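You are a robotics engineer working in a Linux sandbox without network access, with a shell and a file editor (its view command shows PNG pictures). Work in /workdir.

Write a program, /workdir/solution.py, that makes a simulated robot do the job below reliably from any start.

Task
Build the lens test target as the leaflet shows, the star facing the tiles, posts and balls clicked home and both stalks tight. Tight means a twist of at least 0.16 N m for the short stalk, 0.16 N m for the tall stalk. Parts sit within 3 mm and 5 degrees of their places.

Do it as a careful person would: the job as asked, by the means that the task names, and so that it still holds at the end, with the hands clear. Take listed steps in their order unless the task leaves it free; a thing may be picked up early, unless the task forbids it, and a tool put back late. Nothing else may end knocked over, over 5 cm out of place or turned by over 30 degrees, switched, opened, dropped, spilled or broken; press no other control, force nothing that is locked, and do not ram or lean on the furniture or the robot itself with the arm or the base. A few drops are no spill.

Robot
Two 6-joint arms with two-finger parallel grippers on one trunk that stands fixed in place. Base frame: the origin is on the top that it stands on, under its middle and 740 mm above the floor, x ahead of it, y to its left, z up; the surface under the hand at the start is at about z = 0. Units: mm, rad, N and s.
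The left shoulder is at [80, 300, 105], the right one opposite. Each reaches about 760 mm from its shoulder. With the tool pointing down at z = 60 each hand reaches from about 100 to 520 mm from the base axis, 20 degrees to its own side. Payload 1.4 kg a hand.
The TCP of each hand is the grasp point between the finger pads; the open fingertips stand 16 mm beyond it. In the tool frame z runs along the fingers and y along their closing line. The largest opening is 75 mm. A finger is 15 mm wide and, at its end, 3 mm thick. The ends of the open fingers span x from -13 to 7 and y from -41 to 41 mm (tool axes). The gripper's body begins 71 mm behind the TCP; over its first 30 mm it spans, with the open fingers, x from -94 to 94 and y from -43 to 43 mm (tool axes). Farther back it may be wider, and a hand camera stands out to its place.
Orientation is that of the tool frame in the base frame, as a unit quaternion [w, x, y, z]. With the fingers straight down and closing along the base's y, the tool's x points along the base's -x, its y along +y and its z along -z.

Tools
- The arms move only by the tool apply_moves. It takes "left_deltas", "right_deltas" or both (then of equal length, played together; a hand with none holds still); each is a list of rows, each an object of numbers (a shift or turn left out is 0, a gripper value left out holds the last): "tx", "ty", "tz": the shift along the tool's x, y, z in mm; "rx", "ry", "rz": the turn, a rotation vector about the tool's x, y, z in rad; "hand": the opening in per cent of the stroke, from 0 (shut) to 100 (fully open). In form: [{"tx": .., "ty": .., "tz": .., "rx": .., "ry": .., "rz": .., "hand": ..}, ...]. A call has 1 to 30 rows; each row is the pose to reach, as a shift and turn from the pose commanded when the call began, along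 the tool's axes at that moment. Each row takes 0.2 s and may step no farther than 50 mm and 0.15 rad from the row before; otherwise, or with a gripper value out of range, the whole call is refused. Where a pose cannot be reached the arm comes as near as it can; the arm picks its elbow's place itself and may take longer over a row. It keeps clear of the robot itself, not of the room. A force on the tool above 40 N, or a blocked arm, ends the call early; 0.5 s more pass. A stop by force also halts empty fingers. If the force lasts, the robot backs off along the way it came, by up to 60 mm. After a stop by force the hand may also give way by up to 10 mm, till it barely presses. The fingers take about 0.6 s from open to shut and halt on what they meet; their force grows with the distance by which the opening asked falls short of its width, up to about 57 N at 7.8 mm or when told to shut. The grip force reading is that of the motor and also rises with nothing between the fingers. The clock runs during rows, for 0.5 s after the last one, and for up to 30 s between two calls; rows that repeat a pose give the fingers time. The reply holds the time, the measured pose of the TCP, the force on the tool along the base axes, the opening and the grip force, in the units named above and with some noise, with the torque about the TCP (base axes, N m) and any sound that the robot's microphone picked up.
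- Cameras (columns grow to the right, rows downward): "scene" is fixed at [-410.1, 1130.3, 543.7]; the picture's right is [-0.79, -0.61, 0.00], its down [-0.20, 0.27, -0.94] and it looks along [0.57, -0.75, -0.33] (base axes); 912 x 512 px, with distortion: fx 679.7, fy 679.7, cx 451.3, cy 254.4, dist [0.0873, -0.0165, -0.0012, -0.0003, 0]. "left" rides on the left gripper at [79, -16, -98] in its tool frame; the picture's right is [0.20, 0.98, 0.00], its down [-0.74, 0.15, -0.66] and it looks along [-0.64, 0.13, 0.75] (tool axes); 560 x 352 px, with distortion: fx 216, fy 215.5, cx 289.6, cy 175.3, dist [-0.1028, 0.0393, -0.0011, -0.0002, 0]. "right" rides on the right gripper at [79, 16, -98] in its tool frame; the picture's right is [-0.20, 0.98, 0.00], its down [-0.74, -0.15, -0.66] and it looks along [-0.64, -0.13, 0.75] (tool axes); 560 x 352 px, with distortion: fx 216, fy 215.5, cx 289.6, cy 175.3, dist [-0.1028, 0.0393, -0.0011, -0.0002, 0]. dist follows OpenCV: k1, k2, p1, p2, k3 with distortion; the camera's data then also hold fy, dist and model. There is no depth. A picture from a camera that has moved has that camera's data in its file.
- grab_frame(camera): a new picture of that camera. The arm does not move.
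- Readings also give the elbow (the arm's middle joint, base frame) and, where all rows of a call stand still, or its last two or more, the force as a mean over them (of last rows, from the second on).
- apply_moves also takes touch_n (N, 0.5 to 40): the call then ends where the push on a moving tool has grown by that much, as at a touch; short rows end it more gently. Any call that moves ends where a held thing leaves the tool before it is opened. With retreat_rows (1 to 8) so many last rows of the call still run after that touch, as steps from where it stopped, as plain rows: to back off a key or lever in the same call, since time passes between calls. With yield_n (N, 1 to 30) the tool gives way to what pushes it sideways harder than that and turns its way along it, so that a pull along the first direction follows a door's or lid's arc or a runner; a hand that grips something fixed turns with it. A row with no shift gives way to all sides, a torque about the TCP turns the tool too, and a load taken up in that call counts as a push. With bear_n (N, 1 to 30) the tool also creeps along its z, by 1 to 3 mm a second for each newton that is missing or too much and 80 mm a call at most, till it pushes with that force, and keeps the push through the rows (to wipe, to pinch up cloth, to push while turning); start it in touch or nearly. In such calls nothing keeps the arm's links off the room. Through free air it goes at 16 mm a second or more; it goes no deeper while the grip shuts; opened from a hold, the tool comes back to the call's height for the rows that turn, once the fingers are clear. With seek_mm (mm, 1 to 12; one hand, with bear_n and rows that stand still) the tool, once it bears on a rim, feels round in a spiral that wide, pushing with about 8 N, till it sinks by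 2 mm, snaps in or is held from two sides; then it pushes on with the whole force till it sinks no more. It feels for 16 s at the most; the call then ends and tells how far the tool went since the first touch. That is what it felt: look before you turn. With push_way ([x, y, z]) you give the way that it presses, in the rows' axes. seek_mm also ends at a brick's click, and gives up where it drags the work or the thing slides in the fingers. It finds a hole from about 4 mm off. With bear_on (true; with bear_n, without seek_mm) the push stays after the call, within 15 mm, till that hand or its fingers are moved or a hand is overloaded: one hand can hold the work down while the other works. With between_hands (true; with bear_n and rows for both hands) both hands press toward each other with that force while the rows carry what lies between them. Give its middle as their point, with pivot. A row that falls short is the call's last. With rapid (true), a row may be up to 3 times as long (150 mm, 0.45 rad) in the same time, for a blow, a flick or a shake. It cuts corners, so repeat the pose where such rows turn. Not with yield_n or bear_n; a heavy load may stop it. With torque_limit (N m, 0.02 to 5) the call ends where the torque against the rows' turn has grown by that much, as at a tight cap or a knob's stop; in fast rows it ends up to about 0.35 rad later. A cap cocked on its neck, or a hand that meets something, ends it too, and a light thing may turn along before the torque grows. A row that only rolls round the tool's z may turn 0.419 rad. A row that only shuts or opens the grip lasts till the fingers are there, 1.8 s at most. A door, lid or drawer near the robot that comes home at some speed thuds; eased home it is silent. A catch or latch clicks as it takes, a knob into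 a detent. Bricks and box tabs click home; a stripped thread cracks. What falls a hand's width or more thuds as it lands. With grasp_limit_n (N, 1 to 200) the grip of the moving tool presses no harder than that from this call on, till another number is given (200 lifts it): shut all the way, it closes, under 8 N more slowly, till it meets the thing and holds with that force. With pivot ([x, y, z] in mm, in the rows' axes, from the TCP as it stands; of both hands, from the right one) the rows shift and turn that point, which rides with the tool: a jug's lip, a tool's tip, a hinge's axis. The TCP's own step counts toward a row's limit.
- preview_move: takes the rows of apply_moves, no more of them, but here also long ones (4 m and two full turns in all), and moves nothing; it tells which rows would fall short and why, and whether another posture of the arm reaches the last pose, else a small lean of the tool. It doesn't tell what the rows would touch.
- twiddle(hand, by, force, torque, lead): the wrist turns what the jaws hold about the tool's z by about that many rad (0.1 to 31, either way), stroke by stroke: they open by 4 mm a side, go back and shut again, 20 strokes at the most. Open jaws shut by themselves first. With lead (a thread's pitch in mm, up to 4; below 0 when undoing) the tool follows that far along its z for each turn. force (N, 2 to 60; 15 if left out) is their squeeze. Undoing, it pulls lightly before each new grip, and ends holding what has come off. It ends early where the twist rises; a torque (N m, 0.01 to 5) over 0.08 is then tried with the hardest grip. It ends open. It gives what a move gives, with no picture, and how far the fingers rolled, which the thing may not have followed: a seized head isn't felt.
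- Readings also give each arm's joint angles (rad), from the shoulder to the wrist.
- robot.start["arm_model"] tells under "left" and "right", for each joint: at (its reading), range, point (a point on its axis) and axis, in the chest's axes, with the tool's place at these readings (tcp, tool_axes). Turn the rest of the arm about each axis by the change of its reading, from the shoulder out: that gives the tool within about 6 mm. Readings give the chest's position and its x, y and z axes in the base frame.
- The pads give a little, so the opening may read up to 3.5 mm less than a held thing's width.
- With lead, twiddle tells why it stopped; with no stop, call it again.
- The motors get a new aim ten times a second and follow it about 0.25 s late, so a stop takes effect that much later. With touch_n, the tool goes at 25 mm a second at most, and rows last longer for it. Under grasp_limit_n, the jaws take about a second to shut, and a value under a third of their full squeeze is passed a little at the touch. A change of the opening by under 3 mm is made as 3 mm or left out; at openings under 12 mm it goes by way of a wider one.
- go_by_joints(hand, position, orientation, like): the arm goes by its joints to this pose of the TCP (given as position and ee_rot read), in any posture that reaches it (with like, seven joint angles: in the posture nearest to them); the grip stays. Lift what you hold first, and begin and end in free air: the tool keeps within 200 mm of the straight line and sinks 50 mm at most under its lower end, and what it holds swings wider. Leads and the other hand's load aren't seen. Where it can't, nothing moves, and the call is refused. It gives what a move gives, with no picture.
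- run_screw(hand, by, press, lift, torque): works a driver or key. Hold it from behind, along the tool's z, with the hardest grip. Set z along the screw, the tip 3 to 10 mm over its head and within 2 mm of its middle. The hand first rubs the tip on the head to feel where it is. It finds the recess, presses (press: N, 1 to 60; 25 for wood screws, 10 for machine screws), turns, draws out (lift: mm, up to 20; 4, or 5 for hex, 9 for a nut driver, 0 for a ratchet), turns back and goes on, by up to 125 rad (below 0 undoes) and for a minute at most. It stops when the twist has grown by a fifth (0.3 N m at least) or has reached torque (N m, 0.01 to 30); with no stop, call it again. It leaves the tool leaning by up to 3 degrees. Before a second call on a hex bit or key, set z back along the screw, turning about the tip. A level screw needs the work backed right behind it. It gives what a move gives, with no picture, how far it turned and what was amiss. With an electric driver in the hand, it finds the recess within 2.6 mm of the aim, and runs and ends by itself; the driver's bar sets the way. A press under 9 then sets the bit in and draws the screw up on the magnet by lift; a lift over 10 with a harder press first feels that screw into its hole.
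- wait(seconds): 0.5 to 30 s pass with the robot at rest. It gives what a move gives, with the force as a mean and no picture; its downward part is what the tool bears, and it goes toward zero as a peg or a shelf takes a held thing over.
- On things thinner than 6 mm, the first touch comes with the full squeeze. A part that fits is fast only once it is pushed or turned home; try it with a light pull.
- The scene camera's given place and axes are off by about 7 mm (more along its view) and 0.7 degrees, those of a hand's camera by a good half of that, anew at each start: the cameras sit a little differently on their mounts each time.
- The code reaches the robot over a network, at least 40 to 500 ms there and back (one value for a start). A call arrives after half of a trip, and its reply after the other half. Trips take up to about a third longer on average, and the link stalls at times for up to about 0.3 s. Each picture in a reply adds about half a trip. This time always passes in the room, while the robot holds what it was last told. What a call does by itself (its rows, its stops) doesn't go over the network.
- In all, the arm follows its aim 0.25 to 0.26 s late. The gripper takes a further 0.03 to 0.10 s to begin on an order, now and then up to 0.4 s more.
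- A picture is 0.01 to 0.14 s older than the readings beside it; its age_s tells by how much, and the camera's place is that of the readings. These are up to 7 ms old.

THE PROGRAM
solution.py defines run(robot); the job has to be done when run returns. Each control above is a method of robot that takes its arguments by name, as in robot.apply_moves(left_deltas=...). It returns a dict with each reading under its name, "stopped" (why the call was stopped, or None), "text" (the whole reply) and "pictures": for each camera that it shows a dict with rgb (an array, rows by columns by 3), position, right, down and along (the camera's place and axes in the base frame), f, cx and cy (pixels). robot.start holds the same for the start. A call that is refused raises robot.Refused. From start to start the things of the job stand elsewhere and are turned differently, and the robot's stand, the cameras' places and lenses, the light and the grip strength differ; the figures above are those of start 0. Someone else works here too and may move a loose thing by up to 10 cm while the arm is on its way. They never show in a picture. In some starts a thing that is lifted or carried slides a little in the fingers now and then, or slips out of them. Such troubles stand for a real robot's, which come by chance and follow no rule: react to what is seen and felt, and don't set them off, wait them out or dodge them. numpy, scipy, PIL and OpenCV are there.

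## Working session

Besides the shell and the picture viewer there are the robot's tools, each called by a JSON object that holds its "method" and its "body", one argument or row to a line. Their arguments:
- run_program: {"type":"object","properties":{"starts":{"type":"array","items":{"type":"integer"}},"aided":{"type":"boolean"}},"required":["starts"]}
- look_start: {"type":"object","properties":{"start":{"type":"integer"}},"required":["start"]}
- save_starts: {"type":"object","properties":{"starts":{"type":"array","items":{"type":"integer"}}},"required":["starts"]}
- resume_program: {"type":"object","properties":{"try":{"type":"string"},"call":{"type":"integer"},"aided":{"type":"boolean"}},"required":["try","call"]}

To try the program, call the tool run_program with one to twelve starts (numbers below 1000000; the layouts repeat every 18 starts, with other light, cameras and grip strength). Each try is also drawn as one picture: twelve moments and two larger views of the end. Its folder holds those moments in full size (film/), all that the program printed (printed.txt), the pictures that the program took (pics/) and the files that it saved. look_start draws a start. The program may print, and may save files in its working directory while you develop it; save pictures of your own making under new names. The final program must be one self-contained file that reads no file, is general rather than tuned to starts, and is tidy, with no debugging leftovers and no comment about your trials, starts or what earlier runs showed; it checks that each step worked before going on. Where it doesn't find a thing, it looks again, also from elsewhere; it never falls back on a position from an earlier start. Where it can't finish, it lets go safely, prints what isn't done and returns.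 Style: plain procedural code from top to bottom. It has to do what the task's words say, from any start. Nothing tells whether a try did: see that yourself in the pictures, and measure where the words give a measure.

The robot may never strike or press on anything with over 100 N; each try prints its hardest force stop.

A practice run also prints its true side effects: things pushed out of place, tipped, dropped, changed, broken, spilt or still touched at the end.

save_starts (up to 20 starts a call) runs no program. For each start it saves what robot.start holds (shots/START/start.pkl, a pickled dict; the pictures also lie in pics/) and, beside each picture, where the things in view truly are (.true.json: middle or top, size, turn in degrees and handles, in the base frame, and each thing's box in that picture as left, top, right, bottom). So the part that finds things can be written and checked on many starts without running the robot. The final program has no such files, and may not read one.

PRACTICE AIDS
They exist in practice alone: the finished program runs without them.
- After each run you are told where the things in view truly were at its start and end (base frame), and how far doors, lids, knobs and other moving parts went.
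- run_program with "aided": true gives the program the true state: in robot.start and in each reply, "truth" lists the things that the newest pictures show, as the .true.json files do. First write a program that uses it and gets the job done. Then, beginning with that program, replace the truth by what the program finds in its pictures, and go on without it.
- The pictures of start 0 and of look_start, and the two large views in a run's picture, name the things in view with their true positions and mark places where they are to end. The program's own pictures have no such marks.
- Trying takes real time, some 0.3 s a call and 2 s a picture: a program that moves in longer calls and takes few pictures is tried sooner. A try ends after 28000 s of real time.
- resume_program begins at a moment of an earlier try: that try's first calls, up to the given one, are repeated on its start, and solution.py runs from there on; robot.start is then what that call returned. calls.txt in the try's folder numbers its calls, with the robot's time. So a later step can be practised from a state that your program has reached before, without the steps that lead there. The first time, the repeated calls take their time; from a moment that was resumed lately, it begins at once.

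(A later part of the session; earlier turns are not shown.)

```bash
cd /workdir/dev; echo '{}' > cfg.json; cd ../src; cat 20_solids.py 40_vision.py 50_calibration.py | grep -v '# dev$'
```

```text
# ---------------------------------------------------------------- solids and their edges

FLAT = 1000.0


def edge_points(start, end, first, second, sharp, spacing):
    """Rows of point, direction, the two faces' normals and sharpness along an edge."""
    length = np.linalg.norm(end - start)
    count = max(1, int(round(length / spacing)))
    inset = min(0.5, (1.0 + 0.5 * spacing) / length) if count > 1 else 0.5
    points = start + np.linspace(inset, 1 - inset, count)[:, None] * (end - start)
    return np.hstack([points, np.tile(np.r_[unit(np.cross(first, second)), first, second, sharp], (count, 1))])


def solid(corners, bevel=0.0, spacing=2.5, shade=0, colour=None):
    """A convex solid: the hull of the corners, grown by the bevel's radius.

    Edge points lie spacing apart (None: it has none). shade is 1 where the picture is known to be brighter
    beyond its outline."""
    corners = np.asarray(corners, float)
    hull = ConvexHull(corners)
    planes, face = np.unique(hull.equations.round(5) + 0.0, axis=0, return_inverse=True)
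    edges = [np.zeros((0, 13))]
    for i, j in itertools.product(range(len(face)), range(3)) if spacing else ():
        first, second = planes[face[i], :3], planes[face[hull.neighbors[i, j]], :3]
        if face[i] < face[hull.neighbors[i, j]] and first @ second < 0.99999:
            start, end = corners[np.delete(hull.simplices[i], j)]
            edges.append(edge_points(start, end, first, second, first @ second < 0.6, spacing))
    return Record(planes=planes - [0, 0, 0, bevel], edges=np.vstack(edges), bevel=bevel, shade=shade, colour=colour,
                  corners=corners, low=corners.min(0) - bevel, high=corners.max(0) + bevel, ball=False)


def block(x, y, z, bevel=0.0, **more):
    return solid(list(itertools.product(*[(low + bevel, high - bevel) for low, high in (x, y, z)])), bevel, **more)


def prism(section, half_width, **more):
    """A solid with the same section in x and z all along y."""
    return solid([(x, y, z) for y in (-half_width, half_width) for x, z in section], **more)


def ring(radius, z, centre=(0, 0), count=32):
    angle = np.arange(count) * 2 * np.pi / count
    return np.c_[centre[0] + radius * np.cos(angle), centre[1] + radius * np.sin(angle), np.full(count, z)]


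def drum(profile, centre=(0, 0), bevel=0.0, **more):
    """A turned solid about z from pairs of height and radius."""
    heights = np.clip([z for z, _ in profile], profile[0][0] + bevel, profile[-1][0] - bevel)
    count = 32 if profile[0][1] > 5 else 16
    return solid(np.vstack([ring(radius - bevel, z, centre, count) for z, (_, radius) in zip(heights, profile)]), bevel, **more)


def globe(centre, radius, colour=None):
    return Record(planes=None, edges=np.zeros((0, 13)), bevel=radius, shade=0, colour=colour,
                  corners=centre[None], low=centre - radius, high=centre + radius, ball=True)


def moved(piece, shift):
    """A copy of a solid that lies a shift away."""
    planes = None if piece.ball else np.c_[piece.planes[:, :3], piece.planes[:, 3] - piece.planes[:, :3] @ shift]
    return Record(**dict(vars(piece), planes=planes, edges=piece.edges + np.r_[shift, np.zeros(10)], corners=piece.corners + shift,
                         low=piece.low + shift, high=piece.high + shift))


def rim(corners, depth, spacing=4.0, shade=-1):
    """The edge of a hollow in a face; the corners run anticlockwise."""
    corners = np.asarray(corners, float)
    normal = unit(np.cross(corners[1] - corners[0], corners[2] - corners[1]))
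    edges = [edge_points(a, b, normal, unit(np.cross(normal, b - a)), 1, spacing)
             for a, b in zip(corners, np.roll(corners, -1, 0)) if np.linalg.norm(b - a) > 1.3]
    return Record(edges=np.vstack(edges), bevel=0.0, shade=shade, depth=depth)


def mark(corners, shade, spacing=3.0):
    """The edge of a bright (1) or dark (-1) patch on a face."""
    return rim(corners, FLAT, spacing, shade)


def oblong(x, y, z, length, width):
    return np.array([[x + i * length / 2, y + j * width / 2, z] for i, j in ((1, -1), (1, 1), (-1, 1), (-1, -1))])


def shape(solids, rims=(), round_z=False, silhouette=False):
    """A rigid thing made of solids. round_z: it looks the same however it is turned about its z.
    silhouette: only its outermost edges show."""
    pieces = list(solids) + list(rims)
    counts = [len(piece.edges) for piece in pieces]
    edges = np.vstack([piece.edges for piece in pieces])
    low, high = np.min([s.low for s in solids], 0), np.max([s.high for s in solids], 0)
    return Record(solids=list(solids), rims=list(rims), point=edges[:, :3], way=edges[:, 3:6], first=edges[:, 6:9], second=edges[:, 9:12],
                  sharp=edges[:, 12] > 0, bevel=np.repeat([piece.bevel for piece in pieces], counts),
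                  shade=np.repeat([piece.shade for piece in pieces], counts),
                  depth=np.repeat([getattr(piece, "depth", 0.0) for piece in pieces], counts),
                  low=low, high=high, centre=(low + high) / 2, radius=np.linalg.norm(high - low) / 2,
                  round_z=round_z, silhouette=silhouette)


def ball_edge(ball, eye, at):
    """The line that an eye sees round a ball; at is the pose of its shape.
    The rim of a mirror ball on the bare table does not show from afar; the horizon that it mirrors does."""
    middle, sight = ball.corners[0], eye - ball.corners[0]
    if ball.colour == "mirror" and carry(at, middle)[2] < 23 and np.linalg.norm(sight) > 200:
        rays, normals = ring(1, -0.05, count=56) @ at[:3, :3], 0
        for _ in range(2):
            normals = unit(unit(sight - ball.bevel * normals) + rays)
        return middle + ball.bevel * normals
    sine = min(ball.bevel / np.linalg.norm(sight), 0.99)
    return middle + ball.bevel * ring(np.sqrt(1 - sine ** 2), sine, count=56) @ swing(EZ, sight + 1e-6).T


def outline(form, at, camera, focal):
    """The edges of a shape that face a camera, in the shape's frame: points, directions, shades, and which are its contour."""
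    eye = carry(inverse(at), camera)
    sight = eye - form.point
    distance = np.linalg.norm(sight, axis=1)
    sight = sight / distance[:, None]
    first, second = (form.first * sight).sum(1), (form.second * sight).sum(1)
    contour = (first > 0) != (second > 0)
    keep = contour | ((np.minimum(first, second) > 0.15) & form.sharp)
    wall = second * form.depth * focal / distance
    keep = np.where(form.depth > 0, (first > 0.1) & ((wall < -0.4) | (wall > 1.8)), keep)
    keep = np.where(form.depth == FLAT, first > 0.3, keep)
    way = (form.way * np.where(first > 0, 1, -1)[:, None])[keep]
    outward = np.where(contour[keep, None], unit(np.cross(way, sight[keep])), unit(form.first + form.second)[keep])
    shade = np.where(contour | (form.depth > 0), form.shade, 0)
    parts = [(form.point[keep] + form.bevel[keep, None] * outward, way, shade[keep], (contour & (form.depth == 0))[keep])]
    for points in (ball_edge(ball, eye, at) for ball in form.solids if ball.ball):
        parts.append((points, unit(np.roll(points, -1, 0) - np.roll(points, 1, 0)), np.zeros(56), np.ones(56, bool)))
    return [np.concatenate(column) for column in zip(*parts)]


def screened(form, eye, points, grow):
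    """Which points a shape, grown by so much, hides from an eye; all in the shape's frame."""
    rays = points - eye
    lengths = (rays * rays).sum(1)

    def passes(centre, radius):
        nearest = eye + rays * np.clip(rays @ (centre - eye) / lengths, 0, 1)[:, None]
        return ((nearest - centre) ** 2).sum(1) < radius ** 2

    hidden = np.zeros(len(points), bool)
    near = np.flatnonzero(passes(form.centre, form.radius + abs(grow)))
    for piece in form.solids if len(near) else ():
        if piece.ball:
            hidden |= passes(piece.corners[0], piece.bevel + grow)
            continue
        slope = rays[near] @ piece.planes[:, :3].T
        cut = (grow - piece.planes[:, 3] - piece.planes[:, :3] @ eye) / np.where(np.abs(slope) < 1e-9, 1e-9, slope)
        enter, leave = np.where(slope <= -1e-9, cut, 0).max(1), np.where(slope > -1e-9, cut, 1).min(1)
        hidden[near] |= np.maximum(enter, 0) < np.minimum(leave, 1)
    return hidden


# ---------------------------------------------------------------- fitting shapes to pictures

def make_view(picture):
    axes = np.array([picture["right"], picture["down"], picture["along"]]).T
    return Record(rgb=np.asarray(picture["rgb"], np.uint8), at=pose(picture["position"], Rotation.from_matrix(axes).as_matrix()),
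                  lens=np.array([picture["f"], picture.get("fy", picture["f"]), picture["cx"], picture["cy"]], float),
                  bend=np.asarray(picture.get("dist", np.zeros(5)), float), screens=[])


def pixels(view, flat):
    """Pixels of points on the camera's plane at distance 1."""
    k1, k2, p1, p2, k3 = view.bend
    x, y = flat[..., 0], flat[..., 1]
    square = x * x + y * y
    gain = 1 + square * (k1 + square * (k2 + square * k3)) + 2 * (p1 * y + p2 * x)
    return np.stack([x * gain + p2 * square, y * gain + p1 * square], -1) * view.lens[:2] + view.lens[2:]


def rays_to(view, spots):
    """The directions in which a view shows these pixels, each 1 long along its axis."""
    flat = (spots - view.lens[2:]) / view.lens[:2]
    for _ in range(4):
        flat = flat + 0.8 * (spots - pixels(view, flat)) / view.lens[:2]
    return flat @ view.at[:3, :2].T + view.at[:3, 2]


def project(view, points, border=4):
    """Pixels of points, and which of them lie in the picture."""
    local = (points - view.at[:3, 3]) @ view.at[:3, :3]
    flat = np.clip(local[..., :2] / np.maximum(local[..., 2:], 1), -2, 2)
    spots = pixels(view, flat)
    size = np.array(view.rgb.shape[1::-1])
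    return spots, (local[..., 2] > 15) & ((spots > border) & (spots < size - 1 - border)).all(-1)


def read_at(image, spots):
    """An image's values at any array of pixels."""
    flat = spots.reshape(-1, 2).astype(np.float32)
    padded = np.resize(flat, (len(flat) // 1024 + 1, 1024, 2)) if len(flat) else np.zeros((1, 1, 2), np.float32)
    values = cv2.remap(image, padded, None, cv2.INTER_LINEAR, borderMode=cv2.BORDER_REPLICATE)
    return values.reshape((-1,) + image.shape[2:])[:len(flat)].reshape(spots.shape[:-1] + image.shape[2:]).astype(np.float32)


def unscreened(view, points, screens, grow=1.0):
    """Which points the camera sees past the screens (pairs of shape and pose)."""
    seen = np.ones(len(points), bool)
    for form, at in screens if len(points) else ():
        back = inverse(at)
        seen &= ~screened(form, carry(back, view.at[:3, 3]), carry(back, points), grow)
    return seen


def seen_edges(view, form, at, screens=()):
    """The edge points of a shape that a view should show, in the shape's frame."""
    eye = carry(inverse(at), view.at[:3, 3])
    points, ways, shades, contour = outline(form, at, view.at[:3, 3], view.lens[0])
    keep = np.flatnonzero(project(view, carry(at, points))[1])
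    if len(form.solids) > 1 and len(keep):
        keep = keep[~screened(form, eye, eye + (points[keep] - eye) * (3 if form.silhouette else 1), -0.25)]
    keep = keep[unscreened(view, carry(at, points[keep]), view.screens + list(screens))]
    return points[keep], ways[keep], shades[keep], contour[keep]


def find_edges(view, points, ways, shades, reach):
    """Searches across each expected edge. Gives the normal of the plane through the camera and the edge found,
    scaled so that it measures pixels, and a weight for how clear that edge is."""
    rot, focal = view.at[:3, :3], view.lens[0]
    local, ways = (points - view.at[:3, 3]) @ rot, ways @ rot
    flat = local[:, :2] / local[:, 2:]
    along = unit(ways[:, :2] - flat * ways[:, 2:])
    across = np.c_[-along[:, 1], along[:, 0]]
    offsets = np.arange(-reach - 1.5, reach + 1.51, 0.5)
    grid = across[:, None, None] * offsets[:, None, None] + along[:, None, None] * np.array([-1.2, 0, 1.2])[:, None]
    profile = read_at(view.rgb, pixels(view, flat[:, None, None] + grid / focal)).mean(2)
    slope = (profile[:, 4:] + profile[:, 3:-1] - profile[:, 1:-3] - profile[:, :-4]) / 2
    strength = np.where(shades[:, None] != 0, np.maximum(slope.mean(2) * shades[:, None], 0), np.sqrt((slope ** 2).mean(2)))
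    middle, offsets = strength[:, 1:-1], offsets[3:-3]
    merit = ((middle >= strength[:, :-2]) & (middle > strength[:, 2:])) * np.sqrt(middle) * np.exp(-(offsets / reach) ** 2 / 1.3)
    best, index = merit.argmax(1), np.arange(len(points))
    before, peak, after = (strength[index, best + k] for k in range(3))
    found = offsets[best] + np.clip(0.25 * (before - after) / np.minimum(before - 2 * peak + after, -1e-6), -0.5, 0.5)
    normals = np.c_[across, -(across * flat).sum(1) - found / focal] * focal / local[:, 2:]
    return normals @ rot.T, (merit.max(1) > 0) * np.clip((peak - 2.5) / 7, 0, 1)


def belief(shift, angle):
    """The information of a pose known to so many mm and degrees along the outer axes."""
    return np.diag(1 / np.r_[np.ones(3) * shift, np.ones(3) * angle * DEG] ** 2)


def carried_over(lever):
    """Turns a small step of a pose into the step at a point that lies a lever away."""
    return np.block([[np.eye(3), np.cross(lever, np.eye(3))], [np.zeros((3, 3)), np.eye(3)]])


EDGE_NOISE = 0.7


def fit_shape(form, at, views, reaches, prior, anchor=None, screens=(), slack=0.01):
    """Moves a shape until its edges meet those in the views, searching by each of the reaches (pixels) in turn.

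    The prior ties its middle to the anchor (its first pose, if none is given); slack is how far each camera may lie off.
    The result holds the pose, the information won, the number of edge points in view and the share that was met."""
    anchor = at if anchor is None else anchor
    offsets = np.zeros((len(views), 3))
    result = Record(at=at, info=np.zeros((6, 6)), count=0, support=0.0)
    for reach in reaches:
        looks = []
        for view, offset in zip(views, offsets):
            points, ways, shades, _ = seen_edges(view, form, shifted(at, offset), screens)
            if len(points) > 3:
                normals, weights = find_edges(view, carry(at, points) + offset, ways @ at[:3, :3].T, shades, reach)
                looks.append((points, normals, normals @ view.at[:3, 3], weights, offset))
        if not looks:
            return result
        if form.round_z:
            axis = np.r_[0, 0, 0, at[:3, 2]]
            anchor = pose(anchor[:3, 3], swing(at[:3, 2], anchor[:3, 2]) @ at[:3, :3])
        for _ in range(3):
            lever = carried_over(at[:3, :3] @ form.centre)
            tie = lever.T @ prior @ lever + (1e8 * np.outer(axis, axis) if form.round_z else 0)
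            pull = lever.T @ prior @ gap(anchor @ pose(form.centre), at @ pose(form.centre))
            info, met, updates = 0, [], []
            for points, normals, levels, weights, offset in looks:
                levers = points @ at[:3, :3].T
                misses = ((levers + at[:3, 3] + offset) * normals).sum(1) - levels
                slopes = np.c_[normals, np.cross(levers, normals)]
                trusted = slopes.T * weights / (1 + (2.5 * misses / reach) ** 2) ** 2 / EDGE_NOISE ** 2
                own, push = trusted @ slopes, -trusted @ misses
                give = np.linalg.inv(own[:3, :3] + np.eye(3) / slack ** 2)
                free = give @ (push[:3] - offset / slack ** 2)
                info, pull = info + own - own[:, :3] @ give @ own[:3], pull + push - own[:, :3] @ free
                met.extend(weights * np.exp(-(misses / 0.9) ** 2))
                updates.append((offset, free, give @ own[:3]))
            step = np.linalg.solve(info + tie, pull)
            at = nudge(at, step)
            for offset, free, coupling in updates:
                offset += free - coupling @ step
        result = Record(at=at, info=info, count=len(met), support=np.mean(met))
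    return result


def fits(form, starts, views, reaches, prior, anchor=None, screens=()):
    """The best supported of the fits from several first poses."""
    results = [fit_shape(form, at, views, reaches, prior, anchor, screens) for at in starts]
    return max(results, key=lambda result: result.support)


# ---------------------------------------------------------------- calibrating the arms

def camera_pose(arm, joints, play):
    return true_tool(arm, joints, play) @ arm.mount


ARM_NOISE = np.linalg.inv(belief(0.4, 0.1))


def calibrate(arm):
    """Finds the faults of an arm's readings that best explain its sightings of the base."""
    for _ in range(3):
        info, pull = np.diag(FAULT_SPREAD ** -2.0), -arm.fault / FAULT_SPREAD ** 2
        for sight in arm.sightings:
            camera = camera_pose(arm, sight.joints, sight.play)
            miss = gap(sight.base, camera @ sight.seen)
            lever = carried_over(sight.base[:3, 3] - camera[:3, 3])
            trust = np.linalg.inv(sight.noise + lever @ ARM_NOISE @ lever.T)
            trust = trust / (1 + miss @ trust @ miss / 40)
            slopes = fault_slopes(arm, sight.joints, sight.play, sight.base[:3, 3])
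            info, pull = info + slopes.T @ trust @ slopes, pull + slopes.T @ trust @ miss
        arm.doubt = np.linalg.inv(info)
        arm.fault = arm.fault + arm.doubt @ pull
```

```bash
cd /workdir/src; cat 70_survey.py 72_base.py | grep -v '# dev$'
```

```text
# ---------------------------------------------------------------- looking round

# Joints of the right arm (the left mirrors them) from which its camera sees all of its side of the table.
LOOKOUTS = np.array([[0.7, -0.6, 2.0, 1.3, 0.4, -0.6], [0.2, 0.2, 1.5, 1.3, 0.6, -1.6], [-0.1, 0.0, 1.6, 1.3, 0.3, -1.8],
                     [-0.6, -0.7, 2.1, 1.4, 0.5, -1.9], [-0.4, 0.1, 1.4, 1.0, -0.5, -1.9], [-1.0, 0.3, 1.3, 1.4, 0.5, -1.9],
                     [-1.7, 0.2, 1.6, 1.4, 0.9, -1.6], [-0.7, -0.7, 2.1, 1.3, -0.5, 0.9], [1.6, 0.0, 1.8, 1.4, -0.8, 1.9],
                     [0.0, -0.4, 2.2, 1.1, -0.8, 1.9]])
UNSEEN = shape([block((-300, 900), (-900, 900), (0, 145), spacing=5000),
                solid([(x + 0.28 * z, y, z) for x in (435, 900) for y in (-900, 900) for z in (0, 330)], spacing=5000)])


def aim_view(arm, view):
    """Sets a hand camera's view where the arm's calibration puts it."""
    tool = true_tool(arm, view.joints, view.play)
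    view.at = tool @ arm.mount
    view.screens = [(fingers(arm.name, view.width), tool)] + view.blockers


def snap(world, arm):
    view = make_view(world.robot.grab_frame(camera=arm.name)["pictures"][arm.name])
    view.hand, view.joints, view.play, view.width = arm.name, arm.joints, arm.play, arm.width
    view.blockers = arm_shapes(arm)[:1] + arm_shapes(world.arms[OTHER[arm.name]]) + world.trunk
    aim_view(arm, view)
    return view


def is_parked(arm):
    return np.abs(arm.joints - mirrored(arm.name, PARKED)).max() < 0.1


def park(world, arm):
    """Takes an arm out of the way. If it is hemmed in, the other arm goes first."""
    other = world.arms[OTHER[arm.name]]
    try:
        if not is_parked(arm):
            travel(world, arm, mirrored(arm.name, PARKED))
    except NoWay:
        for one in (other, arm):
            travel(world, one, mirrored(one.name, PARKED))


def tour(world, arm, stray=0.0):
    """Pictures from the lookouts of one arm, or from poses that stray so far from them."""
    park(world, world.arms[OTHER[arm.name]])
    views, obstacles = [], obstacles_for(world, arm)
    for number, joints in enumerate(LOOKOUTS):
        joints = within_range(mirrored(arm.name, joints) + world.dice.uniform(-stray, stray, 6)) if stray else mirrored(arm.name, joints)
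        if not stray or arm_room(arm, joints[None], hand_spheres(arm.name, 35), obstacles)[0] > 20:
            with contextlib.suppress(NoWay):
                travel(world, arm, joints, 35 if number % 3 == 0 else 13)
                views.append(snap(world, arm))
    return views


def viewpoints(world, arm, target, near, far, count=200, aside=0):
    """Up to so many sets of joints, picked at random, from which the camera sees a point past all known things; and the camera's poses.
    The point shows above the fingers, by up to an angle aside of the picture's middle."""
    ways = unit(world.dice.normal(size=(10 * count, 3)) + 0.5 * EZ)
    ways[:, 2] = np.abs(ways[:, 2])
    rolls, pans = world.dice.uniform(-1, 1, (2, len(ways), 1))
    rot = swing(EZ, -ways) @ turn(np.pi * rolls * EZ) @ turn(aside * pans * EY) @ turn(-18 * DEG * EX)
    cameras = pose(target + ways * world.dice.uniform(near, far, (len(ways), 1)), rot)
    joints, margin = joints_for(arm, cameras @ inverse(arm.mount))
    keep, obstacles = np.flatnonzero(margin > 0.12)[:count], obstacles_for(world, arm)
    hazards = obstacles + arm_shapes(world.arms[OTHER[arm.name]], BERTH - 12)
    keep = keep[arm_room(arm, joints[keep], hand_spheres(arm.name, 13), hazards, 30) > 28] if len(keep) else keep
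    lines = target + ways[keep, None] * np.linspace(45, near, 16)[:, None]
    keep = keep[room(lines, np.zeros(16), obstacles) > 2] if len(keep) else keep
    return joints[keep], cameras[keep]


def look_round(world, target):
    """Pictures of a place from several sides, taken with the fingers well above whatever may lie there."""
    views, ways = [], np.zeros((1, 3))
    for arm in sorted(world.arms.values(), key=lambda arm: np.linalg.norm(arm_foot(arm.name) - target)):
        if len(views) > 3:
            break
        park(world, world.arms[OTHER[arm.name]])
        joints, cameras = viewpoints(world, arm, target, 220, 420, 600, 30 * DEG)
        sights, ranges = unit(cameras[:, :3, 3] - target), np.linalg.norm(cameras[:, :3, 3] - target, axis=1)
        ahead = (sights * cameras[:, :3, 2]).sum(1) ** 2
        merits = (arm_chain(arm.name, joints)[0][:, 2, 3] > 130) * (sights[:, 2] > 0.55) * ahead / ranges
        for _ in range(min(4 - len(views) // 2, np.count_nonzero(merits))):
            index = (merits * cdist(sights, ways).min(1)).argmax()
            ways = np.vstack([ways, sights[index]])
            with contextlib.suppress(NoWay):
                travel(world, arm, joints[index], 13)
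                views.append(snap(world, arm))
    return views


def new_world(robot):
    trunk = [(POLE, np.eye(4))] + [(PEDESTAL, pose(arm_foot(hand))) for hand in SIDE]
    arms = {hand: Record(name=hand, fault=np.zeros(len(FAULT_SPREAD)), mount=camera_mount(hand), sightings=[], load=None,
                         grasp=None, joints=read_joints(hand, robot.start), aim=None, play=0.0, balks=0) for hand in SIDE}
    world = Record(robot=robot, arms=arms, trunk=trunk, fixtures=trunk, floors=[(UNSEEN, np.eye(4))],
                   parts=new_parts(), snaps=0, astray=False, dice=np.random.default_rng(1), mishaps=(Failed, robot.Refused, ValueError))
    note(world, robot.start)
    return world


def raise_hands(world):
    """Leans both arms back, which lifts the hands straight off whatever they stand over."""
    for arm in world.arms.values():
        lean = np.clip(arm.joints[1] + 0.6, 0, 0.4) * np.eye(6)[1]
        follow(world, arm, np.linspace(arm.joints, arm.joints - lean, 20))


# ---------------------------------------------------------------- finding the base and calibrating on it

def measure_mount(arm, views):
    """Finds from the fingers' outline how the camera sits on the gripper."""
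    views = [Record(**dict(vars(view), at=camera_mount(arm.name), screens=[])) for view in views]
    same = [view for view in views if abs(view.width - views[0].width) < 0.5][:3]
    anchor, prior = np.eye(4), belief(4, 0.4)
    starts = pose(list(itertools.product((-4, 0, 4), (-3, 3), (-4, 0, 4))))
    at = fits(fingers(arm.name, views[0].width), starts, same, (12, 8, 5, 3), prior, anchor).at
    for view in views:
        result = fit_shape(fingers(arm.name, view.width), at, [view], (3, 2), prior, anchor)
        if result.support > 0.5:
            at, anchor, prior = result.at, result.at, prior + result.info
    arm.mount = inverse(at) @ camera_mount(arm.name)


def level_grid(step, low, high):
    x, y = np.meshgrid(np.arange(low[0], high[0], step), np.arange(low[1], high[1], step), indexing="ij")
    return np.stack([x, y, 0 * x], -1).astype(float)


def tints(view, white=(0, 0), screens=()):
    """A picture as brightness against the table, redness and blueness against the white, and roughness.
    It holds NaN where the robot or the screens hide the table."""
    height, width = view.rgb.shape[:2]
    spots = np.stack(np.meshgrid(np.arange(1.5, width, 4), np.arange(1.5, height, 4)), -1)
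    rays = rays_to(view, spots).reshape(-1, 3)
    ground = view.at[:3, 3] + rays * view.at[2, 3] / np.maximum(-rays[:, 2:], 0.1)
    clear = unscreened(view, ground, view.screens + list(screens), 2).reshape(spots.shape[:2])
    table = clear & (np.abs(ground - [280, 0, 0]) < [340, 760, 1]).all(1).reshape(clear.shape)
    red, green, blue = cv2.split(np.log(cv2.GaussianBlur(view.rgb.astype(np.float32), (0, 0), 0.8) + 3))
    level = np.percentile(green[2::4, 2::4][table if table.any() else ~table], 65)
    rough = cv2.blur(np.abs(green - cv2.blur(green, (5, 5))), (5, 5))
    image = np.dstack([green - level, red - green - white[0], blue - green - white[1], rough]).astype(np.float32)
    image[cv2.resize(clear.astype(np.float32), (width, height)) < 0.9] = np.nan
    return image


def tints_at(view, image, points):
    spots, inside = project(view, points, 1)
    return np.where(inside[..., None], read_at(image, spots), np.nan)


def mean_seen(values, least=0.3):
    """The mean over the first axis of all that is not NaN."""
    return np.nansum(values, 0) / (np.isfinite(values).sum(0) + least)


def swept(field, points, values, yaw, step):
    """For each cell of a level field, the sum of the values times the field at the points round it."""
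    cells = np.round(points[:, :2] @ turn(yaw * EZ)[:2, :2].T / step).astype(int)
    half = np.abs(cells).max()
    kernel = np.zeros((2 * half + 1, 2 * half + 1), np.float32)
    np.add.at(kernel, tuple((cells + half).T), values)
    return cv2.filter2D(field.astype(np.float32), -1, kernel, borderType=cv2.BORDER_CONSTANT)


def plate_likeness(image):
    """The plate is darker and less red than the table and the mat."""
    return np.clip(-2 * (image[..., :1] + image[..., 1:2]), 0, 1)


def guess_base(views):
    """The place of the plate, as far as uncalibrated views tell it."""
    grid = level_grid(6, (60, -660), (660, 660)) + BASE_TOP * EZ
    dark = mean_seen(np.array([plate_likeness(tints_at(view, tints(view), grid))[..., 0] for view in views]))
    patch = level_grid(3, (-135, -185), (136, 186)).reshape(-1, 3)
    inside = (np.abs(patch[:, :2]) < BASE.high[:2]).all(1)
    yaws = np.arange(-40, 41, 4) * DEG
    scores = np.array([swept(dark, patch, np.where(inside, 1 / inside.sum(), -1 / (~inside).sum()), yaw, 6) for yaw in yaws])
    yaw, i, j = np.unravel_index(scores.argmax(), scores.shape)
    return pose(grid[i, j], turn(yaws[yaw] * EZ))


def likely_turns(view, base):
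    """The few poses of the base, turned about the camera, whose outline best parts dark from light."""
    edge = BASE.solids[0].edges[::3]
    edge = edge[np.abs(edge[:, 2] + 0.4) < 0.01]
    outward = edge[:, 6:9] * [1, 1, 0] + edge[:, 9:12] * [1, 1, 0]
    steps = itertools.product(np.arange(-0.14, 0.15, 0.02), np.arange(-0.14, 0.15, 0.02), np.arange(-0.2, 0.21, 0.04))
    poses = view.at @ pose(rot=turn(list(steps))) @ inverse(view.at) @ base
    image = plate_likeness(tints(view))
    inner, outer = (tints_at(view, image, carry(poses, edge[:, :3] + out * outward))[..., 0] for out in (-7, 14))
    return poses[np.argsort(-mean_seen((inner - outer).T, 8))[[0, 4, 12]]]


def sight_base(world, arm, view, wide=False):
    """Fits the base in one view. A good fit joins the arm's sightings."""
    aim_view(arm, view)
    prior, screens = belief(15, 3), loose_things(world)
    if len(seen_edges(view, BASE, world.base, screens)[0]) < (200 if wide else 60):
        return
    if wide:
        result = fits(BASE, likely_turns(view, world.base), [view], (10, 7, 5, 3, 2), prior)
    else:
        starts = view.at @ pose(rot=turn(ring(0.025, 0, count=5))) @ inverse(view.at) @ world.base
        result = fits(BASE, [world.base, *starts], [view], (6, 4, 3, 2), prior, world.base, screens)
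    if result.support > 0.45 and result.count >= 60:
        arm.sightings.append(Record(joints=view.joints, play=view.play, base=world.base, seen=inverse(view.at) @ result.at,
                                    noise=np.linalg.inv(result.info + prior)))


def resight(world, views, wide=False):
    """Calibrates both arms anew on these views."""
    for arm in world.arms.values():
        arm.sightings = []
        for view in views:
            if view.hand == arm.name:
                sight_base(world, arm, view, wide)
        calibrate(arm)
    for view in views:
        aim_view(world.arms[view.hand], view)


def study_base(world, arm):
    """More pictures of the base, each from where the arm's calibration is most in doubt."""
    park(world, world.arms[OTHER[arm.name]])
    joints, cameras = viewpoints(world, arm, world.base[:3, 3], 190, 360)
    joints = joints[(unit(cameras[:, :3, 3] - world.base[:3, 3])[:, 2] > 0.5) & (arm_chain(arm.name, joints)[0][:, 2, 3] > 100)]
    slopes, views = [fault_slopes(arm, row, 0, arm_chain(arm.name, row)[0][:3, 3])[:3] for row in joints], []
    for _ in range(min(6, len(joints))):
        index = np.argmax([np.trace(slope @ arm.doubt @ slope.T) for slope in slopes])
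        slopes[index] = 0 * slopes[index]
        with contextlib.suppress(NoWay):
            travel(world, arm, joints[index], 13)
            views.append(snap(world, arm))
            sight_base(world, arm, views[-1])
            calibrate(arm)
    return views


def calibrate_on_base(world, views):
    """Finds the base, and with it the faults of both arms and the colour of the mat in their cameras."""
    world.base = guess_base(views)
    for wide in (True, True, False):
        resight(world, views, wide)
        drift = np.mean([gap(mounts(arm)[0] @ world.base, world.base) for arm in world.arms.values()], 0)
        world.base[:] = nudge(world.base, -drift * [1, 1, 0, 0, 0, 1])
        for arm in world.arms.values():
            calibrate(arm)
    for view in views:
        aim_view(world.arms[view.hand], view)
    world.mat = world.base
    mat = level_grid(10, MAT.low + 20, MAT.high - 20).reshape(-1, 3) + MAT.high[2] * EZ
    mat = carry(world.mat, mat[np.abs(mat[:, 1]) > BASE.high[1] + 30])
    for arm in world.arms.values():
        arm.white = np.nanmedian(np.vstack([tints_at(view, tints(view), mat) for view in views if view.hand == arm.name]), 0)[1:3]
```

```bash
cd /workdir/src; cat 74_search.py 76_find.py | grep -v '# dev$'
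```

```text
# ---------------------------------------------------------------- finding the parts

CELL = 3.0
LEVELS = (7, 20, 45, 75, 100)


def floor_at(world, points):
    """The height of the table, the mat or the plate under points."""
    def over(form, at):
        local = carry(inverse(at), points)[..., :2]
        return ((local > form.low[:2]) & (local < form.high[:2])).all(-1)

    return np.where(over(BASE, world.base), BASE_TOP, MAT_TOP * over(MAT, world.mat))


def known_things(world, without=None):
    """What may hide a part: pairs of shape and pose."""
    return [(BASE, world.base), (HOLDERS, world.mat), (LEAFLET, world.mat)] + loose_things(world, without)


def likeness(tint, colour):
    """From 0 to 1: how like a colour, and how unlike the bare mat and table, the tints are."""
    def near(name):
        mean, spread = np.array(COLOURS[name], np.float32)
        return np.exp(-((((tint - mean) / spread) ** 2).sum(-1) / 5) ** 2)

    return near(colour) * (1 - np.maximum(near("mat"), near("table")))


def tint_map(world, views, low, high, screens):
    """The median tints that the views show, past the screens, at points on some levels over the floor."""
    grid = level_grid(CELL, low, high)
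    grid[..., 2] = floor_at(world, grid)
    images, levels = [tints(view, world.arms[view.hand].white, screens) for view in views], []
    for height in LEVELS:
        rows = []
        for strip in np.array_split(grid + height * EZ, 4):
            stack = np.sort([tints_at(view, image, strip) for view, image in zip(views, images)], 0)
            count = np.isfinite(stack).sum(0, keepdims=True)
            middle = sum(np.take_along_axis(stack, index, 0)[0] for index in ((count - 1) // 2, count // 2)) / 2
            rows.append(np.where(count[0] > 1, middle, 0))
        levels.append(np.concatenate(rows))
    return Record(points=grid, tints=levels)


def resting(form, rest):
    """The tilted shape with its middle over the origin and its lowest point on z = 0."""
    lowest = min(carry(rest, piece.corners)[:, 2].min() - piece.bevel for piece in form.solids)
    return shifted(rest, -np.r_[carry(rest, form.centre)[:2], lowest])


def candidates(chart, part, count=3):
    """The poses in which the part's sections best match the map, for each way that it can lie. They are grouped by their places."""
    form, found = part.form, []
    colours = sorted({piece.colour for piece in form.solids} - {None})
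    fields = {colour: [likeness(tint, colour) for tint in chart.tints] for colour in colours}
    patch = level_grid(CELL / 2, [-form.radius - 12] * 2, [form.radius + 12] * 2).reshape(-1, 3)
    for rest in (resting(form, rest) for rest in part.rests):
        local = carry(inverse(rest), np.concatenate([patch + height * EZ for height in LEVELS]))
        away, sections = distances(form, local, 20).reshape(len(LEVELS), -1), []
        for colour in colours:
            own = distances(shape([piece for piece in form.solids if piece.colour == colour]), local, 20).reshape(away.shape)
            inside, around = own < 1, (away > 6) & (own < 14)
            values = (inside / (inside.sum() + 1) - 0.6 * around / (around.sum() + 1)) / len(colours)
            sections += [(field, patch[row != 0], row[row != 0]) for field, row in zip(fields[colour], values) if row.any()]
        yaws = np.arange(0, 2 * np.pi, 7 / form.radius) if tilt(rest) > 0.1 or not form.round_z else [0]
        best, best_yaw = np.zeros((2,) + chart.points.shape[:2])
        for yaw in yaws:
            score = sum(swept(*section, yaw, CELL) for section in sections)
            best, best_yaw = np.maximum(score, best), np.where(score > best, yaw, best_yaw)
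        for _ in range(count):
            cell = np.unravel_index(best.argmax(), best.shape)
            found.append((best[cell], pose(chart.points[cell], turn(best_yaw[cell] * EZ)) @ rest))
            best[np.linalg.norm(chart.points - chart.points[cell], axis=-1) < 20] = 0
    found.sort(key=lambda pair: -pair[0])
    starts = np.array([at for score, at in found if score > max(0.08, 0.5 * found[0][0])])
    while len(starts):
        near = np.linalg.norm(carry(starts, form.centre) - carry(starts[0], form.centre), axis=1) < form.radius
        yield starts[near]
        starts = starts[~near]


def straight_edges(world, view, screens):
    """The long straight edges in a view that belong to no known thing: the rays to their ends and the normals of their planes."""
    found = cv2.createLineSegmentDetector().detect(cv2.cvtColor(view.rgb, cv2.COLOR_RGB2GRAY))[0]
    ends = np.reshape([] if found is None else found, (-1, 2, 2))
    spots = np.linspace(*ends[np.linalg.norm(ends[:, 0] - ends[:, 1], axis=1) > 16].swapaxes(0, 1), 5, axis=1)
    rays, eye = rays_to(view, spots), view.at[:3, 3]
    known = [project(view, carry(at, seen_edges(view, form, at)[0]))[0] for form, at in ((BASE, world.base), (MAT, world.mat))]
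    strange = (cdist(spots.reshape(-1, 2), np.vstack([*known, (-9, -9)])).min(1) > 4.5).reshape(-1, 5).sum(1) > 1
    ground = eye + rays[:, 2] * (eye[2] - 20) / np.maximum(-rays[:, 2, 2:], 0.1)
    rays = rays[strange & unscreened(view, ground, view.screens + screens, 3)][:, ::4]
    return Record(eye=eye, rays=rays, normals=unit(np.cross(rays[:, 0], rays[:, 1])))


def lines_in_space(one, two, longest):
    """The lines that the straight edges of two views may both show, as rows of middle, direction and length."""
    ways = np.cross(one.normals[:, None], two.normals)
    first, second = np.nonzero(np.linalg.norm(ways, axis=-1) > 0.25)
    ways, spans = unit(ways[first, second]), []
    for own, rays, other, normals in ((one, one.rays[first], two, two.normals[second]), (two, two.rays[second], one, one.normals[first])):
        depths = (normals @ (other.eye - own.eye))[:, None] / (rays * normals[:, None]).sum(-1)
        ends = own.eye + depths[..., None].clip(0, 2000) * rays
        spans.append((ends * ways[:, None]).sum(-1))
    start, stop = np.min(spans, 2).max(0), np.max(spans, 2).min(0)
    middles = ends[:, 0] + ((start + stop) / 2 - spans[1][:, 0])[:, None] * ways
    return np.c_[middles, ways, stop - start][(stop - start > 25) & (np.ptp(spans, axis=(0, 2)) < longest)]


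def post_candidates(world, views, low, high, count=6):
    """Groups of poses for a post. Bare steel mirrors what is round it, so it is told by its bundle of long edges, however it leans."""
    edges = [straight_edges(world, view, known_things(world)[1:]) for view in views]
    lines = np.vstack([lines_in_space(one, two, 1.1 * POST_HEIGHT) for one, two in itertools.combinations(edges, 2)])
    lines = lines[((lines[:, :3] > (*low, 0)) & (lines[:, :3] < (*high, POST_HEIGHT))).all(1)]
    things = known_things(world) + floors_of(world)
    lines = lines[room(lines[:, None, :3], np.zeros(1), things) > 3] if len(lines) else lines
    middles, ways, lengths = np.split(lines[np.argsort(-lines[:, 6])[:3000]], (3, 6), 1)
    along, cosines = ways @ middles.T - (ways * middles).sum(1, keepdims=True), ways @ ways.T
    kin = (np.abs(cosines) > np.cos(5 * DEG)) & (cdist(middles, middles) ** 2 - along ** 2 < 16 ** 2) & (np.abs(along) < 70)
    weights = lengths[:, 0]
    for _ in range(count):
        if not weights.any():
            return
        best = (kin @ weights).argmax()
        shares = kin[best] * weights / (kin[best] @ weights)
        middle, way, weights = shares @ middles, (shares * cosines[best]) @ ways, weights * ~kin[best]
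        yield [pose(middle, swing(EZ, end * way) @ turn(roll * DEG * EZ)) @ pose(-(POST_HEIGHT / 2 + slide) * EZ)
               for end in (1, -1) for roll in (0, 45, 90, 135) for slide in (-12, 12)]


def read_print(view, at, screens):
    """The pose of the chart, slid and turned in its plane, in which its print best matches a view."""
    face, step = at @ FACE, 1.25
    grid = level_grid(step, (-130, -110), (130, 110))
    spots, seen = project(view, carry(face, grid))
    seen &= unscreened(view, carry(face, grid.reshape(-1, 3)), view.screens + screens).reshape(seen.shape)
    light = np.log(read_at(view.rgb, spots).mean(2) + 10)
    field = np.clip(light - cv2.blur(light, (9, 9)), -0.4, 0.4) * seen
    patch = level_grid(step / 2, (-70, -47), (70, 47))
    ink = np.zeros(patch.shape[:2], np.float32)
    cv2.fillPoly(ink, [np.round((corners[:, 1::-1] + (47, 70)) * 32 / step).astype(np.int32) for corners in INK], 1, shift=4)
    values, yaws = (cv2.blur(ink, (18, 18)) - ink).ravel(), np.arange(-36, 37, 1.5) * DEG
    scores = np.array([swept(field, patch.reshape(-1, 3), values, yaw, step) for yaw in yaws])
    best, row, column = np.unravel_index(scores.argmax(), scores.shape)
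    return face @ pose(grid[row, column], turn(yaws[best] * EZ)) @ inverse(FACE)


def fit_print(views, at, screens):
    """Fits the chart, near this pose, in the views that face its print; None if there is no such view."""
    views = [view for view in views if len(seen_edges(view, CHART, at, screens)[0]) > 280]
    starts = [read_print(view, at, screens) for view in views]
    return fits(CHART, starts, views, (4, 3, 2, 2), belief(3, 2), None, screens) if views else None


def glitters(form, at, views, screens):
    """Whether the brightness on a ball departs from smooth shading, as on a mirror; None if too little of it shows."""
    flat = np.vstack([ring(radius, 0, count=3 * radius) for radius in range(2, 15, 2)])
    cap, centre = flat + np.sqrt(19 ** 2 - (flat ** 2).sum(1, keepdims=True)) * EZ, carry(at, BALL_MIDDLE * EZ)
    misses = []
    for view in views:
        points = centre + cap @ swing(EZ, view.at[:3, 3] - centre).T
        spots, seen = project(view, points)
        seen &= unscreened(view, points, view.screens + screens + [(shape(form.solids[1:]), at)], 2)
        if seen.mean() > 0.5:
            light, terms = np.log(read_at(view.rgb, spots[seen]) + 3).mean(1), np.c_[cap, np.ones(len(cap))][seen]
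            misses.append(np.median(np.abs(light - terms @ np.linalg.lstsq(terms, light, rcond=None)[0])))
    return bool(np.median(misses) > 0.065) if misses else None


def colour_match(form, at, views, screens):
    """From 0 to 1: how well the views show the colours of the shape's solids, and show them nowhere round it."""
    matches, spills = [], [0.0]
    painted = [piece for piece in form.solids if piece.colour]
    if painted[0].ball and glitters(form, at, views, screens) is (painted[0].colour != "mirror"):
        return 0.0
    for piece in painted:
        middle = piece.corners.mean(0)
        inner = middle + 6 * np.vstack([np.eye(3), -np.eye(3)]) if piece.ball else middle + 0.6 * (piece.corners - middle)
        others = [(shape([other]), at) for other in painted if other.colour != piece.colour]
        points, values = carry(at, inner), []
        for view in views:
            values.extend(likeness(tints_at(view, view.tint, points[unscreened(view, points, screens + others)]), piece.colour))
        matches.append((np.nansum(values) + 0.5) / (np.isfinite(values).sum() + 1))
    for view in views:
        points, ways, _, contour = seen_edges(view, form, at, screens)
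        points, ways = carry(at, points[contour]), ways[contour] @ at[:3, :3].T
        beyond = points + np.cross(ways, view.at[:3, 3] - points) * 3.5 / view.lens[0]
        tint = tints_at(view, view.tint, beyond[unscreened(view, beyond, screens + [(form, at)] * (not painted[0].ball), 0)])
        spills.extend(np.max([likeness(tint, piece.colour) for piece in painted], 0))
    return np.mean(matches) * (1 - np.nanmean(spills)) ** 2


def best_views(world, views, form, at, screens, count):
    """The views that show a shape largest."""
    sizes = [len(seen_edges(view, form, at, screens)[0]) / np.linalg.norm(view.at[:3, 3] - carry(at, form.centre)) ** 2
             for view in views]
    chosen = [views[index] for index in np.argsort(sizes)[::-1][:count] if sizes[index] > 0.2 * max(sizes)]
    for view in chosen:
        if not hasattr(view, "tint"):
            view.tint = tints(view, world.arms[view.hand].white)
    return chosen


def rivals(world, part, at):
    """The poses that are easily mistaken for this one."""
    form, middle = part.form, carry(at, part.form.centre)
    if part.kind not in ("tile", "ball"):
        length = at[:3, np.argmax(form.high - form.low)]
        poses = [shifted(at, length * slide) for slide in (-15, -7, 7, 15) if abs(length[2]) < 0.9]
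        if part.kind == "post":
            poses += [at @ spin(EZ, angle * DEG) for angle in (30, 60, 90, 120, 150)] + list(at @ pose(ring(7, 0, count=6)))
            poses += [at @ pose(POST_HEIGHT * EZ) @ spin(EX, np.pi)]
        return poses
    spot = pose([*middle[:2], floor_at(world, middle)])
    yaws = (0, 30, 60, 90, 120, 150) if part.kind == "tile" else range(0, 360, 40)
    return [spot @ spin(EZ, yaw * DEG) @ resting(form, rest) for rest in part.rests
            for yaw in (yaws if tilt(rest) > 0.1 else yaws[:1 if form.round_z else 3])]


def is_vacant(form, at, things):
    """Whether the middle of a shape lies outside all the things."""
    return room(carry(at, form.centre)[None], np.zeros(1), things) > 0


def appraise(world, part, starts, views, prior=belief((6, 6, 4), (5, 5, 15)), slack=1.2, rounds=3):
    """Fits a part from several first poses, then from the rivals of the best.
    Gives the result whose edges and colours agree best, with that score. On bare steel, the edges count for more."""
    screens, best = known_things(world, part), Record(score=0.0, support=0.0)
    for _ in range(rounds):
        before = best.score
        for at in starts:
            near = best_views(world, views, part.form, at, screens, 5)
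            result = fit_shape(part.form, at, near, (7, 5, 3, 2), prior, None, screens, slack)
            if result.support > best.score and is_vacant(part.form, result.at, screens):
                match = colour_match(part.form, result.at, near, screens)
                result.colour = min(1, 0.4 + 3 * match) * result.support if part.kind == "post" else match
                result.score = result.support * (0.2 + 0.8 * result.colour) * result.count / (result.count + 20)
                best = result if result.score > best.score else best
        if best.score < before + 0.03 or best.score > 0.7:
            return best
        starts = rivals(world, part, best.at)
    return best


FINDING_ORDER = ("post", "chart", "ramp", "rail", "tile", "stalk", "ball")
TABLE_LOW, TABLE_HIGH = np.array([-30, -780]), np.array([600, 780])
CONVINCING = 0.35


def credible(part, result):
    """Bare steel looks much like the mat and the chart shows little from above, so less is asked of them.
    Clear edges make up for a doubtful colour."""
    return result.score > {"post": 0.12, "chart": 0.15}.get(part.kind, 0.2) or result.support > 0.65 and result.colour > 0.1


def settled(world, part, at):
    """A fitted pose, levelled if it nearly lies in one of the part's ways, and put on the floor unless it lies on something else."""
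    centre = pose(part.form.centre)
    for rest in part.rests:
        up = at[:3, :3] @ rest[2, :3]
        if part.form.round_z:
            up = unit(at[:3, 2] * rest[2, 2] + unit(EZ - at[:3, 2] * at[2, 2]) * np.hypot(*rest[2, :2]))
        if np.linalg.norm(up - EZ) * part.form.radius < 2.5:
            at = pose((at @ centre)[:3, 3], swing(up, EZ) @ at[:3, :3]) @ inverse(centre)
    spheres = part_spheres(part.form, at)
    rise = (floor_at(world, spheres[:, :3]) - spheres[:, 2] + spheres[:, 3]).max()
    propped = rise < -5 and room(spheres[None, :, :3], spheres[:, 3], known_things(world, part)[1:])[0] < 3
    return at if propped else shifted(at, rise * EZ)


def best_find(world, part, groups, views):
    """The best of the fits from groups of candidate poses."""
    best = Record(score=0.0, support=0.0)
    for starts in groups:
        best = max(best, appraise(world, part, starts, views, slack=2.5, rounds=4), key=lambda result: result.score)
        if best.score > 0.55:
            break
    return best


def search(world, parts, views, middle=np.zeros(2), reach=2000):
    """Looks in the views, within reach of a place on the table, for those of the parts that have no pose.
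    The clearest finds claim their places first. Of a part that is not found, it notes what looked most like it."""
    low = np.max([middle - reach, TABLE_LOW, world.mat[:2, 3] - WORKPLACE], 0)
    high = np.min([middle + reach, TABLE_HIGH, world.mat[:2, 3] + WORKPLACE], 0)
    for least, kind in itertools.product((CONVINCING, 0)[len(parts) == 1:], FINDING_ORDER):
        alike = [part for part in parts if part.kind == kind and part.at is None]
        chart = tint_map(world, views, low, high, known_things(world)) if alike and kind != "post" else None
        finds = [(part, best_find(world, part, candidates(chart, part) if chart else post_candidates(world, views, low, high), views))
                 for part in alike]
        for part, result in sorted(finds, key=lambda pair: -pair[1].score):
            part.hint = result.at[:3, 3] if result.score else None
            good = result.score > max(least, 0.25 * (kind == "post")) and credible(part, result)
            if good and is_vacant(part.form, result.at, loose_things(world)):
                part.at, part.score = squared(world, part, settled(world, part, result.at)), result.score


def search_plate(world, part, views):
    """Looks for a part on the plate. As both may have the same colour, the places are ranked by their edges alone."""
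    form, grid, others = part.form, carry(world.base, level_grid(5, BASE.low, BASE.high).reshape(-1, 3)), known_things(world)[1:]
    images = [np.minimum(tints(view, screens=others)[..., 3:], 0.04) for view in views]
    poses = [spin(EZ, yaw) @ resting(form, rest) for rest in part.rests for yaw in np.arange(0, 2 * np.pi, 9 / form.radius)]
    scores, starts = np.zeros((len(poses), len(grid))), []
    for at, row in zip(poses, scores) if len(views) > 1 else ():
        edges = [carry(at, outline(form, at, view.at[:3, 3] - world.base[:3, 3], view.lens[0])[0]) for view in views]
        row += mean_seen(np.vstack([tints_at(view, image, grid + edge[::1 + len(edge) // 30, None])[..., 0]
                                    for view, image, edge in zip(views, images, edges)]), 15)
        spheres = part_spheres(form, at)
        row *= room(grid[:, None] + spheres[:, :3], spheres[:, 3], others, 1) > -3
    while len(starts) < 12 and scores.any():
        which, cell = np.unravel_index(scores.argmax(), scores.shape)
        starts.append(shifted(poses[which], grid[cell]))
        scores[:, np.linalg.norm(grid - grid[cell], axis=1) < 12] = 0
    result = appraise(world, part, starts, views, belief((6, 6, 2.5), (5, 5, 15)))
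    if result.support > 0.55 and result.score > 0.13:
        part.at, part.score = result.at, max(result.score, 0.6 * result.support)


def holder_pose(world, part):
    return world.mat @ pose([*HOLDER_PLACES[part.name], MAT.high[2]])


def in_holder(world, part, place):
    return part.name in HOLDER_PLACES and np.linalg.norm(holder_pose(world, part)[:2, 3] - place[:2]) < 12


def squared(world, part, at):
    """A part in its holder may lean, but stands square with it."""
    return pose(at[:3, 3], swing(EZ, at[:3, 2]) @ world.mat[:3, :3]) if in_holder(world, part, at[:3, 3]) and tilt(at) < 0.3 else at


def find_in_holders(world, parts, views):
    """The posts and the chart are first looked for in their holders on the mat, unless they were carried off."""
    held = [part for part in parts if part.name in HOLDER_PLACES and (part.last is None or in_holder(world, part, part.last))]
    for part in held:
        part.at = holder_pose(world, part)
    for part in held:
        result = appraise(world, part, [part.at @ spin(EY, lean * DEG) for lean in (-3, 3)], views, belief((3, 3, 1), 2), rounds=1)
        part.at, part.score = squared(world, part, result.at) if credible(part, result) else None, result.score


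def better_find(best, part):
    """The better of an earlier find and the part's present pose, which is cleared for the next search."""
    found, part.at = Record(at=part.at, score=part.score), None
    return found if found.at is not None and found.score > best.score else best


def find(world, part):
    """Looks for a part round where it last was, all over the table, closely at what looked most like it, and on the plate.
    It looks further after a doubtful find, the more so if the hand has missed the part before, and keeps the best."""
    best, enough = Record(at=None, score=0.0), CONVINCING * (1 + (len(part.shunned) > 1))
    for number, stage in enumerate(("last", "hint", "table", "hint", "plate", "last", "table", "hint")):
        place = {"last": part.last, "hint": part.hint, "plate": world.base[:3, 3], "table": np.zeros(3)}[stage]
        if place is None or best.score > (enough if number < 5 else 0):
            continue
        if stage == "table":
            views, area = [view for arm in world.arms.values() for view in tour(world, arm, 0.12)], ()
        else:
            middle = np.clip(place[:2], TABLE_LOW + 60, TABLE_HIGH - 60)
            views, area = look_round(world, np.r_[middle, BASE_TOP]), (middle, 200)
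        if len(views) > 1:
            part.at = None
            find_in_holders(world, [part], views)
            best = better_find(best, part)
            if best.score < enough:
                search(world, [part], views, *area)
                best = better_find(best, part)
            if best.score < enough and floor_at(world, place) == BASE_TOP:
                search_plate(world, part, views)
                best = better_find(best, part)
            part.at = best.at
    part.at, part.lost = best.at, False
    if part.at is None:
        raise Failed(f"the {part.name} is nowhere to be seen")


def floors_of(world):
    return [(TABLE, np.eye(4)), (MAT, world.mat), (HOLDERS, world.mat), (BASE, world.base)]


def take_stock(world, views):
    """Calibrates on the first views, and finds the base and the parts in them."""
    for arm in world.arms.values():
        measure_mount(arm, [view for view in views if view.hand == arm.name])
    for view in views:
        aim_view(world.arms[view.hand], view)
    calibrate_on_base(world, views)
    find_in_holders(world, world.parts, views)
    resight(world, views)
    search(world, world.parts, views)
    world.floors = floors_of(world)
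    world.fixtures = world.trunk + [(LEAFLET, world.mat), (OUTSKIRTS, world.mat)]


def take_stock_again(world, views):
    """Calibrates anew on more views, and mends the parts' poses by them."""
    resight(world, views)
    for part in world.parts:
        if part.at is not None and part.name not in HOLDER_PLACES:
            result = appraise(world, part, [part.at], views)
            part.at = settled(world, part, result.at) if credible(part, result) else None
    find_in_holders(world, world.parts, views)
    search(world, world.parts, views)
```

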